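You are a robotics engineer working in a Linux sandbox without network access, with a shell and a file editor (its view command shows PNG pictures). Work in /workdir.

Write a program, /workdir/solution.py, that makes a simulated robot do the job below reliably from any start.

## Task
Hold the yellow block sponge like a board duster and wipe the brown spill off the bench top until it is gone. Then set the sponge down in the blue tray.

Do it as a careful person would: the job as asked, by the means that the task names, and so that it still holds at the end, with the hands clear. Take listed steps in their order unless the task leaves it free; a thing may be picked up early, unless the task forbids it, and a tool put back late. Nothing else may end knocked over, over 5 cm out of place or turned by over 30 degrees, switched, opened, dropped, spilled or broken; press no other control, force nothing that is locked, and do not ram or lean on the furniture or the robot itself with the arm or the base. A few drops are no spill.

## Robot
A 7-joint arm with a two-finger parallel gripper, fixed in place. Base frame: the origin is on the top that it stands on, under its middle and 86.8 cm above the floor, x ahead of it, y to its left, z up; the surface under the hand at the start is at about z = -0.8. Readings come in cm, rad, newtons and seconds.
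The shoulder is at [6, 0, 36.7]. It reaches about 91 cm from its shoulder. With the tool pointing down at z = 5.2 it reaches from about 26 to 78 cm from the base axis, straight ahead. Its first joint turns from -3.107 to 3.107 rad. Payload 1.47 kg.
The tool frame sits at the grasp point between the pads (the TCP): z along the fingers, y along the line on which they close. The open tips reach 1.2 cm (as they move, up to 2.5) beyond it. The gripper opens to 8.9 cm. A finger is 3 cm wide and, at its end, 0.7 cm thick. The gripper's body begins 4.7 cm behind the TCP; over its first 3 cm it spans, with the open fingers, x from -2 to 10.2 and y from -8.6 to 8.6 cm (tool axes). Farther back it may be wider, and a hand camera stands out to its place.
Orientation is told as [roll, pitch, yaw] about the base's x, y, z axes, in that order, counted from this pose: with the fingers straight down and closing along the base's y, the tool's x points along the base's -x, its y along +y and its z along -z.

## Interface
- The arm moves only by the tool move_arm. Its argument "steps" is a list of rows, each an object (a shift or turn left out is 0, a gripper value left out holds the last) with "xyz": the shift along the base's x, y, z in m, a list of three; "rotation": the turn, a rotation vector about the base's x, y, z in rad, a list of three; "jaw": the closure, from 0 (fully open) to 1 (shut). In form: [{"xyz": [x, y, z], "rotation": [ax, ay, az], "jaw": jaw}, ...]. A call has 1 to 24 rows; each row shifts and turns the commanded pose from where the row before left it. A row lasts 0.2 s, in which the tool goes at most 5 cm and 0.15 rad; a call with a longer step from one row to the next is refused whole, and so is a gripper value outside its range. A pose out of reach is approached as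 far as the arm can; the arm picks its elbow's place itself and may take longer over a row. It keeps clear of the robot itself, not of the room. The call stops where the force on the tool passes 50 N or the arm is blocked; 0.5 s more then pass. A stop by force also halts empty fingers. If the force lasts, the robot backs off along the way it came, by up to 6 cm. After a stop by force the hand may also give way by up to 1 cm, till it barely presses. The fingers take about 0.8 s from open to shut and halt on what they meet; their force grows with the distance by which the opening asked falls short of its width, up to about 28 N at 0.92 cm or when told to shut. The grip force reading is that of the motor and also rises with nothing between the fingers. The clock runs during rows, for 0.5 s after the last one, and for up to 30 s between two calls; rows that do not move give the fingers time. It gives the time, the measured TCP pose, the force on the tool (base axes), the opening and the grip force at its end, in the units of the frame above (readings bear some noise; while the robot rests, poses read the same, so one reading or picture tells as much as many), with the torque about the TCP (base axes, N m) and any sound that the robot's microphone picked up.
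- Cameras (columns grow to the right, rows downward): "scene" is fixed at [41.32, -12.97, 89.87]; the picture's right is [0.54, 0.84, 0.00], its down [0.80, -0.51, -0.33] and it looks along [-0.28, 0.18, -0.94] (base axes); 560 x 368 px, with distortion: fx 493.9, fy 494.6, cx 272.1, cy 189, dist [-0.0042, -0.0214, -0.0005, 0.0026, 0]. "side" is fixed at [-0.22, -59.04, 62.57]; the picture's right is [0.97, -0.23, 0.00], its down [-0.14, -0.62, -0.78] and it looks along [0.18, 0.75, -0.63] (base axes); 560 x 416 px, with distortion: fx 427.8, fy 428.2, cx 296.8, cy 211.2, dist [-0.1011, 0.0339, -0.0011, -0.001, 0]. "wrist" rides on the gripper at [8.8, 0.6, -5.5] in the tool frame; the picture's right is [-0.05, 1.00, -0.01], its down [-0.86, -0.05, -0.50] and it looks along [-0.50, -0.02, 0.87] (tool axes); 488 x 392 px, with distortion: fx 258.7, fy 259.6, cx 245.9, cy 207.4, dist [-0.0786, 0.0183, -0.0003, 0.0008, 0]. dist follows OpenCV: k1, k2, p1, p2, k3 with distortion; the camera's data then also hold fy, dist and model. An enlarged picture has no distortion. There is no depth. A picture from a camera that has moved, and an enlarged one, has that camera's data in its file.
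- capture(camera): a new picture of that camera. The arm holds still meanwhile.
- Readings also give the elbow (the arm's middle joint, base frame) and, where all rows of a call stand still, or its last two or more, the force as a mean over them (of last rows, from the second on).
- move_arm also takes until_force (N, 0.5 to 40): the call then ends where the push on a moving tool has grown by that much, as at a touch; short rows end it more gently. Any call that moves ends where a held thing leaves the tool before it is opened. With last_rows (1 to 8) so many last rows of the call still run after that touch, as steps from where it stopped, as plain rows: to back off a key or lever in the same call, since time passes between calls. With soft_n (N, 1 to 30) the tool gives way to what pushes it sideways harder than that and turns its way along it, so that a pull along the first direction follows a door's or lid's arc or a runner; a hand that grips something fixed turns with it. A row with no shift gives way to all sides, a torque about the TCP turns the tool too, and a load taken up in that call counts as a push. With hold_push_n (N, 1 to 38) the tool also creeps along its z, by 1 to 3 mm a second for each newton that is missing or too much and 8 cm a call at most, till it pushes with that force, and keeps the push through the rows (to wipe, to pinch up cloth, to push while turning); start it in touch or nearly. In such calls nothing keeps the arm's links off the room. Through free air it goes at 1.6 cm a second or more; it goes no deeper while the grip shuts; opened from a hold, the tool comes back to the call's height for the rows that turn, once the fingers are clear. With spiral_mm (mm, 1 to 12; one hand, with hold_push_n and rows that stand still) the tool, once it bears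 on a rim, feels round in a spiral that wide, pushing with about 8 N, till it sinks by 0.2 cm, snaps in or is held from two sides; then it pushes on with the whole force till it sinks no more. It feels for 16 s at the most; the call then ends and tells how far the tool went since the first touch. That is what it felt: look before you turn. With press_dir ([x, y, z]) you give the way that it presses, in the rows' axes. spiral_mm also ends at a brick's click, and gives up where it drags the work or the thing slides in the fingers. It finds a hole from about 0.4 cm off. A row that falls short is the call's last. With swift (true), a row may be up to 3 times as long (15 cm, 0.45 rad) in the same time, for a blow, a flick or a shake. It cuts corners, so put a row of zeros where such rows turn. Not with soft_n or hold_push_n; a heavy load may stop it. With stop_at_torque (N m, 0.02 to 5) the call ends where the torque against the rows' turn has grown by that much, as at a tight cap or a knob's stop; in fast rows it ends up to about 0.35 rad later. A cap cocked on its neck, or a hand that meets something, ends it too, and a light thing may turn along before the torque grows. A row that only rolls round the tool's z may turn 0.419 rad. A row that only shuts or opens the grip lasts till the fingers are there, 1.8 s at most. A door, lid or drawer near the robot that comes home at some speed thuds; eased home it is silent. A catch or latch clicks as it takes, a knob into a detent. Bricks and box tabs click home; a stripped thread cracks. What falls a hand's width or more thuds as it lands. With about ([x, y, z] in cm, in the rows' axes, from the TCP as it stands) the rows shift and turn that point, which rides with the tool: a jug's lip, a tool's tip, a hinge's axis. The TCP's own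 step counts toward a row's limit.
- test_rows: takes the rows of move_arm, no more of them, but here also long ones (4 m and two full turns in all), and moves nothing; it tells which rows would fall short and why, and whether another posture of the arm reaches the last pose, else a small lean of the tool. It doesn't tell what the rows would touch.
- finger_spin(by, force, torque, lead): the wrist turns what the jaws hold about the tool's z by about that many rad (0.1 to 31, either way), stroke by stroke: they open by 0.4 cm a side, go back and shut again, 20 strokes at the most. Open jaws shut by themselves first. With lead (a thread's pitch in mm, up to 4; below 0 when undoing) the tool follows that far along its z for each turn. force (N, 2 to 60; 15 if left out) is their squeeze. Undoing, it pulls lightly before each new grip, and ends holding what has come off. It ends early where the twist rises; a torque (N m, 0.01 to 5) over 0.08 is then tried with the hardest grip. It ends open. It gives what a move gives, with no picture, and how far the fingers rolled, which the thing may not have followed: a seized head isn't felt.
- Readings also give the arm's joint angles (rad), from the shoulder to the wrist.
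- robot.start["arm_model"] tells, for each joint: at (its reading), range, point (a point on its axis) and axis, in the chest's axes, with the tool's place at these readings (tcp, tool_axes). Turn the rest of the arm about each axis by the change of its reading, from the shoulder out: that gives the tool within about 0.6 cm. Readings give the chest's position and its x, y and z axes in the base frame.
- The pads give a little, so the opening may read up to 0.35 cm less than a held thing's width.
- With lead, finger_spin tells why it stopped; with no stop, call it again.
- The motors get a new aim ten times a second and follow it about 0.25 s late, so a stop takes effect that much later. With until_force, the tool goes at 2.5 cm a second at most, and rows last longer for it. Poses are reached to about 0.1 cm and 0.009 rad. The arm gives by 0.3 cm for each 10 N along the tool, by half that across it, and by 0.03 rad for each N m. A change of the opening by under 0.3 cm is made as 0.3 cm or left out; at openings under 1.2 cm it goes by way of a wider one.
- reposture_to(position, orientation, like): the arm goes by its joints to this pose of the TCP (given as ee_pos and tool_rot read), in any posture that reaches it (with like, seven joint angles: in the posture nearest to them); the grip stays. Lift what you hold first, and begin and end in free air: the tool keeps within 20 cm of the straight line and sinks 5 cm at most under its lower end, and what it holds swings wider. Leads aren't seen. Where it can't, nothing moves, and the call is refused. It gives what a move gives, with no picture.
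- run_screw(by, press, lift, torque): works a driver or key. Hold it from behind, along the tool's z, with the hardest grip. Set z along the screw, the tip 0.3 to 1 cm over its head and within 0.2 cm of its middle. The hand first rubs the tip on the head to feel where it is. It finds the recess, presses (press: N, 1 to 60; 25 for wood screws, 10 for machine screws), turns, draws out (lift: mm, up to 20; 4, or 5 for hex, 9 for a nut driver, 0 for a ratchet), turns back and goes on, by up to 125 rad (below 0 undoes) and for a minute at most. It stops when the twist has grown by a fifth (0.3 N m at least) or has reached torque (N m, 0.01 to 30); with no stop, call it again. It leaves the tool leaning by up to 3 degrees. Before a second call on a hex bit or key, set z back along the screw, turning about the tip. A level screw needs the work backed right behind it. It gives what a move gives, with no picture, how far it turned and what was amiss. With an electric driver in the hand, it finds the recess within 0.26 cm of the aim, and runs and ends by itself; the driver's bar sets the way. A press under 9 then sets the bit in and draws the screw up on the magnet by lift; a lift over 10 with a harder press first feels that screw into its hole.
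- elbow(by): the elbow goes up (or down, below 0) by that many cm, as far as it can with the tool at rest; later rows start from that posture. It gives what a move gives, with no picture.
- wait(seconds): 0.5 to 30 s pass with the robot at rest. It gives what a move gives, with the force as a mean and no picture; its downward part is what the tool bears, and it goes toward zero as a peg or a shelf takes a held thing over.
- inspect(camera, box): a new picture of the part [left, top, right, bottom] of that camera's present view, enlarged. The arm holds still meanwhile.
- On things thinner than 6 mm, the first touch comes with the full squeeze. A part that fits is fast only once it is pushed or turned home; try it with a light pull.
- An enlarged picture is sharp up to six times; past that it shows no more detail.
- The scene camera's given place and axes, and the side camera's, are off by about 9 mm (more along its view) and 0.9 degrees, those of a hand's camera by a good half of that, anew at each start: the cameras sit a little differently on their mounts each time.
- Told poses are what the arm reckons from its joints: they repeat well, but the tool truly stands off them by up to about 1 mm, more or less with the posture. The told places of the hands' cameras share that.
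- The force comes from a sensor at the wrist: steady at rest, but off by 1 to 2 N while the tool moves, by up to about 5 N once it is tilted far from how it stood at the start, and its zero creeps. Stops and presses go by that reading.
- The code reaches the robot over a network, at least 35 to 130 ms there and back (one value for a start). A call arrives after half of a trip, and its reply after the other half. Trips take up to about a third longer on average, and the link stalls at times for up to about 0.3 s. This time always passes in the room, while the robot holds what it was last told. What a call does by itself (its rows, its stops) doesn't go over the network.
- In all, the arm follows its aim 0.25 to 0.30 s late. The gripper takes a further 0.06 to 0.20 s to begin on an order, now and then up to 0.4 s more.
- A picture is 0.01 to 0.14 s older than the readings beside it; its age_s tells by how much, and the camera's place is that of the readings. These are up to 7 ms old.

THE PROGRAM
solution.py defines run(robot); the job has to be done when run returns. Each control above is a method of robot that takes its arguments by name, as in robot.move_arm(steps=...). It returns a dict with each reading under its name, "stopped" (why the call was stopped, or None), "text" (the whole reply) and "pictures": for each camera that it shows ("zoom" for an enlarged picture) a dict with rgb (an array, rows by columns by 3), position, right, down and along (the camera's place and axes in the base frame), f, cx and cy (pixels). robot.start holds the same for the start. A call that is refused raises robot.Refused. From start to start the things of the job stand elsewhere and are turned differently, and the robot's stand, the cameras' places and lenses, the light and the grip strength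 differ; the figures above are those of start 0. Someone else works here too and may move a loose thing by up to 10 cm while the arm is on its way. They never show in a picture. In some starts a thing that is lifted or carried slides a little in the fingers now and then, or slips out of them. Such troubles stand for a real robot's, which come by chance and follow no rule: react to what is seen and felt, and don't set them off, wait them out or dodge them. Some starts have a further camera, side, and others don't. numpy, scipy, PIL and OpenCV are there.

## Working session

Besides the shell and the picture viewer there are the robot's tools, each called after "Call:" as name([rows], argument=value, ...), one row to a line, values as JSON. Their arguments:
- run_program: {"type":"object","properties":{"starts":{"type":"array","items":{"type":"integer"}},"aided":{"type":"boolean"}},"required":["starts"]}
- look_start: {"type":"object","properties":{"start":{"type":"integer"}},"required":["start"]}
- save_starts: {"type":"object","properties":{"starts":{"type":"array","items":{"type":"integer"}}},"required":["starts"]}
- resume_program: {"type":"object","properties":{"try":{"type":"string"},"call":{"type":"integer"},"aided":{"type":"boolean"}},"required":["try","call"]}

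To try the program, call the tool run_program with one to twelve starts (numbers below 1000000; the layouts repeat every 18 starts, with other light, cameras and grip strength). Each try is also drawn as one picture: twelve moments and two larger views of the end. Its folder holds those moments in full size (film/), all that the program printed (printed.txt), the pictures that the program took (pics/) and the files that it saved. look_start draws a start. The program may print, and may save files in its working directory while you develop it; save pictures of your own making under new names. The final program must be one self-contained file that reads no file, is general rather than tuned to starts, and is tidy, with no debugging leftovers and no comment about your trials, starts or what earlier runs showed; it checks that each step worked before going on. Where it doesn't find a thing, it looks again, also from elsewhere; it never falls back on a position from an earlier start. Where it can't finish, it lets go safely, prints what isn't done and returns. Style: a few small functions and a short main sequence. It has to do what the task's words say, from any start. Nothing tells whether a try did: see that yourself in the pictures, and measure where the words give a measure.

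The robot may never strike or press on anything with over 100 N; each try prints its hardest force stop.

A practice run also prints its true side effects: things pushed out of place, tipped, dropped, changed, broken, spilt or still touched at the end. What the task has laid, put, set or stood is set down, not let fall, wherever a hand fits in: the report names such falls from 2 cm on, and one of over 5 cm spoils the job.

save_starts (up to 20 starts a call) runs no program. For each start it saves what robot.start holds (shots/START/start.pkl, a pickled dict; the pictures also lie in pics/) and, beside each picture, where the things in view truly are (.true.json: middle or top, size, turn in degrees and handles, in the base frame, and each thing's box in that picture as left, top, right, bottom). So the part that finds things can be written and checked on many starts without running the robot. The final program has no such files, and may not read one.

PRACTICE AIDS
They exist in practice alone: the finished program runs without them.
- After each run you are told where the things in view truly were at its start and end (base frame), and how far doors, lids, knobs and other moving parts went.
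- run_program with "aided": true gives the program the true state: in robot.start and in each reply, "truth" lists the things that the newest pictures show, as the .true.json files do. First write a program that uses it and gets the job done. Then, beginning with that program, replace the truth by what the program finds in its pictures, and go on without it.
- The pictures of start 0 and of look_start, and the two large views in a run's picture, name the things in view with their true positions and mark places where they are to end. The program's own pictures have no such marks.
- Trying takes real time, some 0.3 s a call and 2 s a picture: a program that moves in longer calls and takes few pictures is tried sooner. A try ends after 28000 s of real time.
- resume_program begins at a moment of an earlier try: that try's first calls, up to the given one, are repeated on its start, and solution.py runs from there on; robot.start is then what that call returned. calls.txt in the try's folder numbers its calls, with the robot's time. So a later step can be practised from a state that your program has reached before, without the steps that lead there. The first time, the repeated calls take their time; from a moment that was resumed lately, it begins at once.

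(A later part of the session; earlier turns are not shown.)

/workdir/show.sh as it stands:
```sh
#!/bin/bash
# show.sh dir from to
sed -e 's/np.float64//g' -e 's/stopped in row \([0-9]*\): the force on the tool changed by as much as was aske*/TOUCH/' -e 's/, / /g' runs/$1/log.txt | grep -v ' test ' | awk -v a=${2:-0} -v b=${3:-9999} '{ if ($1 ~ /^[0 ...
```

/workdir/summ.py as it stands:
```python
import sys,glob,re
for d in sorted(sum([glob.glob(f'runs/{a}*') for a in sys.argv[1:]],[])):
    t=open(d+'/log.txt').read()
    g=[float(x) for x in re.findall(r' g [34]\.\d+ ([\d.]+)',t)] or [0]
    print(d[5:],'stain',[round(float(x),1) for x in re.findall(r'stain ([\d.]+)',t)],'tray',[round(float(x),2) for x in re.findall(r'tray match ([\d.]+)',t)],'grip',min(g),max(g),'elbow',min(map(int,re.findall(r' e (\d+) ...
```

Call:
run_program(starts=[1017,2026,3035,4044,5054,6063])

```text
start 1017: the program ran to its end; ended at 96 s after 71 calls; force stops 0; side effects: none; picture: runs/008_start1017/film.png
truly, at the start (base frame, cm): cleaning sponge middle [8.3, 32.7, 1.2]; blue strap tray top [35.9, 59.2, 0.0], turned -86.0 degrees; cleaner spray trigger middle [2.7, 50.6, 17.7], turned to -0.0 degrees (shut 0.0, open 20.0); proofer spray trigger middle [-14.7, 46.0, 17.7], turned to -0.0 degrees (shut 0.0, open 20.0); cleaner spray middle [2.2, 53.6, 10.9], turned 98.0 degrees; proofer spray middle [-14.9, 49.0, 10.9], turned 93.0 degrees; suede brush middle [23.6, 24.3, 1.3], turned 144.0 degrees; blow station valve button middle [-25.8, 30.0, 5.6], slid to -0.0 (shut 0.0, open 0.5); dull buckle middle [10.1, 69.9, 0.5], turned 141.0 degrees; polishing cloth middle [-2.8, 7.6, -0.3], its own corners [[11.6, 7.6, -0.3], [-2.3, 21.7, -0.2], [-16.5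, 7.8, -0.3], [-2.7, -6.3, -0.2]], 100% lying open; dull buckle middle [1.8, 73.4, 0.5], turned 135.0 degrees; dull buckle tray middle [7.1, 74.4, 1.6], turned 158.0 degrees; dull buckle middle [12.4, 75.5, 0.5], turned 178.0 degrees; strap tray middle [35.9, 59.2, 1.6], turned -86.0 degrees
truly, at the end (base frame, cm): cleaning sponge middle [35.5, 59.4, 1.6]; blue strap tray top [35.9, 59.2, 0.0], turned -86.0 degrees; buckle finisher power switch middle [39.6, 73.6, 5.1], turned to -0.0 degrees (shut 0.0, open 90.0); strap tray middle [35.9, 59.2, 1.6], turned -86.0 degrees; buckle finisher timer dial middle [46.2, 78.8, 5.1], turned to -0.0 degrees (shut 0.0, open 180.0); buckle finisher lid middle [38.7, 91.2, 17.4], turned to -0.0 degrees (shut 0.0, open 100.0); cleaner spray trigger middle [2.7, 50.6, 17.7], turned to -0.0 degrees (shut 0.0, open 20.0); dull buckle middle [10.1, 69.9, 0.5], turned 141.0 degrees; cleaner spray middle [2.2, 53.6, 10.9], turned 98.0 degrees; dull buckle middle [12.4, 75.5, 0.5], turned 178.0 degrees; buckle finisher start button middle [54.2, 86.1, 3.4], slid to -0.0 (shut 0.0, open 0.5); dull buckle tray middle [7.1, 74.4, 1.6], turned 158.0 degrees; insole middle [67.6, 59.7, -0.1], turned 139.0 degrees
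truly, parts that move: cleaner spray trigger turns from 0 (shut) to 20 (open) degrees: -0 at the start, -0 to -0 on the way, -0 at the end; proofer spray trigger turns from 0 (shut) to 20 (open) degrees: -0 at the start, -0 to -0 on the way, -0 at the end; blow station valve button slides from 0 (shut) to 5 (open) mm: -0 at the start, -0 to -0 on the way, -0 at the end; buckle finisher power switch turns from 0 (shut) to 90 (open) degrees: -0 at the start, -0 to -0 on the way, -0 at the end; buckle finisher timer dial turns from 0 (shut) to 180 (open) degrees: -0 at the start, -0 to -0 on the way, -0 at the end; buckle finisher lid turns from 0 (shut) to 100 (open) degrees: -0 at the start, -0 to -0 on the way, -0 at the end; buckle finisher start button slides from 0 (shut) to 5 (open) mm: -0 at the start, -0 to -0 on the way, -0 at the end
Done

start 2026: the program ran to its end; ended at 99 s after 70 calls; force stops 0; side effects: none; picture: runs/008_start2026/film.png
truly, at the start (base frame, cm): cleaning sponge middle [11.2, 33.3, 0.5]; blue strap tray top [47.2, 53.1, -0.6], turned -165.0 degrees; suede brush middle [25.6, 19.8, 0.7], turned 102.0 degrees; cleaner spray trigger middle [-1.3, 59.2, 17.0], turned to -0.0 degrees (shut 0.0, open 20.0); strap tray middle [47.2, 53.1, 1.0], turned -165.0 degrees
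truly, at the end (base frame, cm): cleaning sponge middle [47.2, 53.1, 0.9]; blue strap tray top [47.2, 53.1, -0.6], turned -165.0 degrees; strap tray middle [47.2, 53.1, 1.0], turned -165.0 degrees; buckle finisher power switch middle [42.5, 74.1, 4.5], turned to -0.0 degrees (shut 0.0, open 90.0); buckle finisher timer dial middle [49.1, 79.3, 4.5], turned to -0.0 degrees (shut 0.0, open 180.0); insole middle [70.6, 61.7, -0.7], turned 127.0 degrees; buckle finisher lid middle [41.6, 91.8, 16.8], turned to -0.0 degrees (shut 0.0, open 100.0); buckle finisher start button middle [57.1, 86.6, 2.8], slid to -0.0 (shut 0.0, open 0.5)
truly, parts that move: cleaner spray trigger turns from 0 (shut) to 20 (open) degrees: -0 at the start, -0 to -0 on the way, -0 at the end; proofer spray trigger turns from 0 (shut) to 20 (open) degrees: -0 at the start, -0 to -0 on the way, -0 at the end; blow station valve button slides from 0 (shut) to 5 (open) mm: -0 at the start, -0 to -0 on the way, -0 at the end; buckle finisher power switch turns from 0 (shut) to 90 (open) degrees: -0 at the start, -0 to -0 on the way, -0 at the end; buckle finisher timer dial turns from 0 (shut) to 180 (open) degrees: -0 at the start, -0 to -0 on the way, -0 at the end; buckle finisher lid turns from 0 (shut) to 100 (open) degrees: -0 at the start, -0 to -0 on the way, -0 at the end; buckle finisher start button slides from 0 (shut) to 5 (open) mm: -0 at the start, -0 to -0 on the way, -0 at the end
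Done

start 3035: the program ran to its end; ended at 99 s after 71 calls; force stops 0; side effects: none; picture: runs/008_start3035/film.png
truly, at the start (base frame, cm): cleaning sponge middle [0.8, 34.4, 0.8]; blue strap tray top [28.0, 60.7, -0.3], turned 50.0 degrees; suede brush middle [19.9, 26.5, 1.0], turned 168.0 degrees
truly, at the end (base frame, cm): cleaning sponge middle [29.1, 62.1, 1.2]; blue strap tray top [28.0, 60.8, -0.3], turned 50.0 degrees; strap tray middle [28.0, 60.8, 1.3], turned 50.0 degrees; buckle finisher power switch middle [24.0, 80.2, 4.8], turned to -0.0 degrees (shut 0.0, open 90.0); buckle finisher timer dial middle [29.6, 86.6, 4.8], turned to -0.0 degrees (shut 0.0, open 180.0); buckle finisher lid middle [19.9, 97.4, 17.1], turned to -0.0 degrees (shut 0.0, open 100.0); insole middle [55.2, 73.2, -0.4], turned -173.0 degrees; dull buckle middle [1.0, 69.8, 0.1], turned 155.0 degrees; dull buckle middle [1.8, 75.7, 0.1], turned -168.0 degrees; buckle finisher start button middle [36.1, 95.2, 3.1], slid to -0.0 (shut 0.0, open 0.5); dull buckle tray middle [-3.1, 73.4, 1.3], turned 172.0 degrees
truly, parts that move: buckle finisher power switch turns from 0 (shut) to 90 (open) degrees: -0 at the start, -0 to -0 on the way, -0 at the end; cleaner spray trigger turns from 0 (shut) to 20 (open) degrees: -0 at the start, -0 to -0 on the way, -0 at the end; proofer spray trigger turns from 0 (shut) to 20 (open) degrees: -0 at the start, -0 to -0 on the way, -0 at the end; blow station valve button slides from 0 (shut) to 5 (open) mm: -0 at the start, -0 to -0 on the way, -0 at the end; buckle finisher timer dial turns from 0 (shut) to 180 (open) degrees: -0 at the start, -0 to -0 on the way, -0 at the end; buckle finisher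 lid turns from 0 (shut) to 100 (open) degrees: -0 at the start, -0 to -0 on the way, -0 at the end; buckle finisher start button slides from 0 (shut) to 5 (open) mm: -0 at the start, -0 to -0 on the way, -0 at the end
Done

start 4044: the program ran to its end; ended at 95 s after 70 calls; force stops 0; side effects: none; picture: runs/008_start4044/film.png
truly, at the start (base frame, cm): cleaning sponge middle [2.7, 34.9, 0.5]; blue strap tray top [45.1, 49.8, -0.6], turned 44.0 degrees; strap tray middle [45.1, 49.8, 1.0], turned 44.0 degrees; suede brush middle [22.4, 16.4, 0.7], turned 140.0 degrees
truly, at the end (base frame, cm): cleaning sponge middle [46.5, 51.4, 0.9]; blue strap tray top [45.1, 49.8, -0.6], turned 44.0 degrees; strap tray middle [45.1, 49.8, 1.0], turned 44.0 degrees; insole middle [56.8, 71.4, -0.7], turned 145.0 degrees; buckle finisher power switch middle [27.0, 80.2, 4.5], turned to -0.0 degrees (shut 0.0, open 90.0); buckle finisher timer dial middle [32.7, 86.4, 4.5], turned to -0.0 degrees (shut 0.0, open 180.0)
truly, parts that move: cleaner spray trigger turns from 0 (shut) to 20 (open) degrees: -0 at the start, -0 to -0 on the way, -0 at the end; buckle finisher power switch turns from 0 (shut) to 90 (open) degrees: -0 at the start, -0 to -0 on the way, -0 at the end; proofer spray trigger turns from 0 (shut) to 20 (open) degrees: -0 at the start, -0 to -0 on the way, -0 at the end; blow station valve button slides from 0 (shut) to 5 (open) mm: -0 at the start, -0 to -0 on the way, -0 at the end; buckle finisher timer dial turns from 0 (shut) to 180 (open) degrees: -0 at the start, -0 to -0 on the way, -0 at the end; buckle finisher start button slides from 0 (shut) to 5 (open) mm: -0 at the start, -0 to -0 on the way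, -0 at the end
Done

start 5054: the program ran to its end; ended at 99 s after 81 calls; force stops 0; side effects: none; picture: runs/008_start5054/film.png
truly, at the start (base frame, cm): cleaning sponge middle [5.6, 31.5, 1.2]; blue strap tray top [48.8, 57.7, 0.1], turned -53.0 degrees; cleaner spray trigger middle [-4.7, 45.0, 17.7], turned to -0.0 degrees (shut 0.0, open 20.0); cleaner spray middle [-7.5, 46.2, 10.9], turned 157.0 degrees; dull buckle middle [5.5, 64.2, 0.5], turned 147.0 degrees; dull buckle tray middle [2.0, 68.3, 1.7], turned 164.0 degrees; dull buckle middle [7.2, 69.9, 0.5], turned -176.0 degrees; dull buckle middle [-3.1, 66.7, 0.5], turned 142.0 degrees; dull buckle middle [-1.5, 72.4, 0.5], turned 176.0 degrees; buckle finisher power switch middle [29.5, 77.0, 5.2], turned to -0.0 degrees (shut 0.0, open 90.0); proofer spray trigger middle [-28.7, 36.4, 17.7], turned to -0.0 degrees (shut 0.0, open 20.0); proofer spray middle [-28.3, 39.4, 10.9], turned 82.0 degrees
truly, at the end (base frame, cm): cleaning sponge middle [47.9, 56.7, 1.6]; blue strap tray top [48.8, 57.7, 0.1], turned -53.0 degrees; strap tray middle [48.8, 57.7, 1.7], turned -53.0 degrees; insole middle [59.3, 69.3, 0.0], turned 123.0 degrees; buckle finisher power switch middle [29.5, 77.0, 5.2], turned to -0.0 degrees (shut 0.0, open 90.0); buckle finisher timer dial middle [35.1, 83.3, 5.2], turned to -0.0 degrees (shut 0.0, open 180.0); buckle finisher start button middle [41.8, 91.8, 3.5], slid to -0.0 (shut 0.0, open 0.5); insole middle [70.5, 82.0, 0.0], turned 92.0 degrees; buckle finisher lid middle [25.6, 94.3, 17.5], turned to -0.0 degrees (shut 0.0, open 100.0)
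truly, parts that move: cleaner spray trigger turns from 0 (shut) to 20 (open) degrees: -0 at the start, -0 to -0 on the way, -0 at the end; buckle finisher power switch turns from 0 (shut) to 90 (open) degrees: -0 at the start, -0 to -0 on the way, -0 at the end; proofer spray trigger turns from 0 (shut) to 20 (open) degrees: -0 at the start, -0 to -0 on the way, -0 at the end; blow station valve button slides from 0 (shut) to 5 (open) mm: -0 at the start, -0 to -0 on the way, -0 at the end; buckle finisher timer dial turns from 0 (shut) to 180 (open) degrees: -0 at the start, -0 to -0 on the way, -0 at the end; buckle finisher lid turns from 0 (shut) to 100 (open) degrees: -0 at the start, -0 to -0 on the way, -0 at the end; buckle finisher start button slides from 0 (shut) to 5 (open) mm: -0 at the start, -0 to -0 on the way, -0 at the end
Done

start 6063: the program ran to its end; ended at 100 s after 71 calls; force stops 0; side effects: none; picture: runs/008_start6063/film.png
truly, at the start (base frame, cm): cleaning sponge middle [2.4, 29.3, 0.9]; blue strap tray top [50.0, 45.9, -0.2], turned 45.0 degrees; strap tray middle [50.0, 45.9, 1.4], turned 45.0 degrees; suede brush middle [22.8, 13.7, 1.1], turned 138.0 degrees
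truly, at the end (base frame, cm): cleaning sponge middle [51.4, 47.3, 1.3]; blue strap tray top [50.0, 45.9, -0.2], turned 45.0 degrees; strap tray middle [50.0, 45.9, 1.4], turned 45.0 degrees; insole middle [56.7, 67.3, -0.3], turned 153.0 degrees; buckle finisher power switch middle [25.8, 75.1, 4.9], turned to -0.0 degrees (shut 0.0, open 90.0); insole middle [66.2, 78.3, -0.3], turned 145.0 degrees
truly, parts that move: cleaner spray trigger turns from 0 (shut) to 20 (open) degrees: -0 at the start, -0 to -0 on the way, -0 at the end; proofer spray trigger turns from 0 (shut) to 20 (open) degrees: -0 at the start, -0 to -0 on the way, -0 at the end; blow station valve button slides from 0 (shut) to 5 (open) mm: -0 at the start, -0 to -0 on the way, -0 at the end; buckle finisher power switch turns from 0 (shut) to 90 (open) degrees: -0 at the start, -0 to -0 on the way, -0 at the end; buckle finisher timer dial turns from 0 (shut) to 180 (open) degrees: -0 at the start, -0 to -0 on the way, -0 at the end; buckle finisher start button slides from 0 (shut) to 5 (open) mm: -0 at the start, -0 to -0 on the way, -0 at the end
Done
```

```bash
cd /workdir; python3 summ.py 008; grep -h camera runs/008*/log.txt; grep -h ' u stopped' runs/00[78]*/log.txt | awk '{print $5}' | tr -d ']' | tr '\n' ' '; ./show.sh 008_start5054 58 80 | cut -c1-140;  grep -h 'test would' runs/008_start5054/log.txt | tail -2
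```

```text
008_start1017 stain [51.9, 0.0] tray [0.88] grip 6.3 8.4 elbow 45 cover ['1.0, 68.35'] ['Done']
008_start2026 stain [54.6, 0.0] tray [0.96] grip 6.0 8.0 elbow 42 cover ['1.0, 77.04'] ['Done']
008_start3035 stain [57.8, 0.0] tray [0.93] grip 6.0 8.3 elbow 44 cover ['1.0, 77.15'] ['Done']
008_start4044 stain [57.9, 0.0] tray [0.97] grip 6.6 8.7 elbow 46 cover ['1.0, 80.17'] ['Done']
008_start5054 stain [59.0, 0.0] tray [0.96] grip 6.0 8.2 elbow 38 cover ['1.0, 82.05'] ['Done']
008_start6063 stain [56.5, 0.0] tray [0.87] grip 6.2 9.0 elbow 45 cover ['1.0, 81.89'] ['Done']
  camera [ 0.32 -0.03] [30.5 33.6]
  camera [0.3  0.11] [33.5 34. ]
  camera [ 0.17 -0.12] [22.4 39.3]
  camera [0.41 0.16] [24.5 39.5]
  camera [ 0.06 -0.68] [27.1 36.4]
  camera [ 0.55 -0.45] [23.9 34.4]
0.62 3.09 3.12 3.53 0.62 3.1 3.53 0.97 3.49 3.88 0.9 3.44 3.91 0.55 3.17 3.59 0.26 2.86 3.29 0.38 2.92 3.32 0.73 3.23 3.63 0.85 3.29 3.79 0.26 2.71 3.16 0.51 3.01 3.37 0.27 2.77 3.21 0.92 3.44 3.87 0.62 3.14 3.6 58 t=79.9 [40.04 51.94 27.98] -0.62 F [-0.6 0.0 0.3] g 4.01 6.4  e 59 
59 cap wrist    
60 t=81.0 [35.56 55.05 28.02] -0.62 F [0.0 0.1 -0.3] g 4.01 6.5  e 58 
61 cap wrist    
  fit blue [((0.98) [48.77 57.62 2.22]) ((0.98) [48.79 57.61 2.22]) ((0.98) [48.78 57.6 2.22])]
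71 t=87.3 [47.23 56.74 28.0] 2.11 F [-0.4 0.1 -0.3] g 4.01 6.4  e 46 
72 t=88.3 [47.76 56.76 27.96] 2.22 F [0.0 0.1 0.0] g 4.01 6.2  e 45 
73 t=90.2 [47.81 56.9 9.72] 2.23 F [-0.2 -0.2 -0.2] g 4.01 6.0  e 42 
74 cap wrist    
  tray match 0.9639026215695504
75 t=94.4 [47.91 56.98 3.87] 2.23 F [0.2 0.0 1.0] g 4.01 6.7 u TOUCH e 38 
76 t=96.1 [47.83 56.93 3.86] 2.23 F [0.2 0.1 0.1] g 7.12 0.1  e 38 
77 t=98.5 [47.79 56.9 28.0] 2.22 F [0.2 0.3 0.1] g 7.12 0.1  e 44 
78 cap wrist    
Done
79 cap scene    
80 cap wrist    
68 test would fall short: row 1 (row 1: the arm is stretched; short by 0.3 cm and 0.0 rad; another
69 test would fall short: row 1, 2 (row 1: the arm is stretched; short by 2.9 cm and 0.646 rad; no
```

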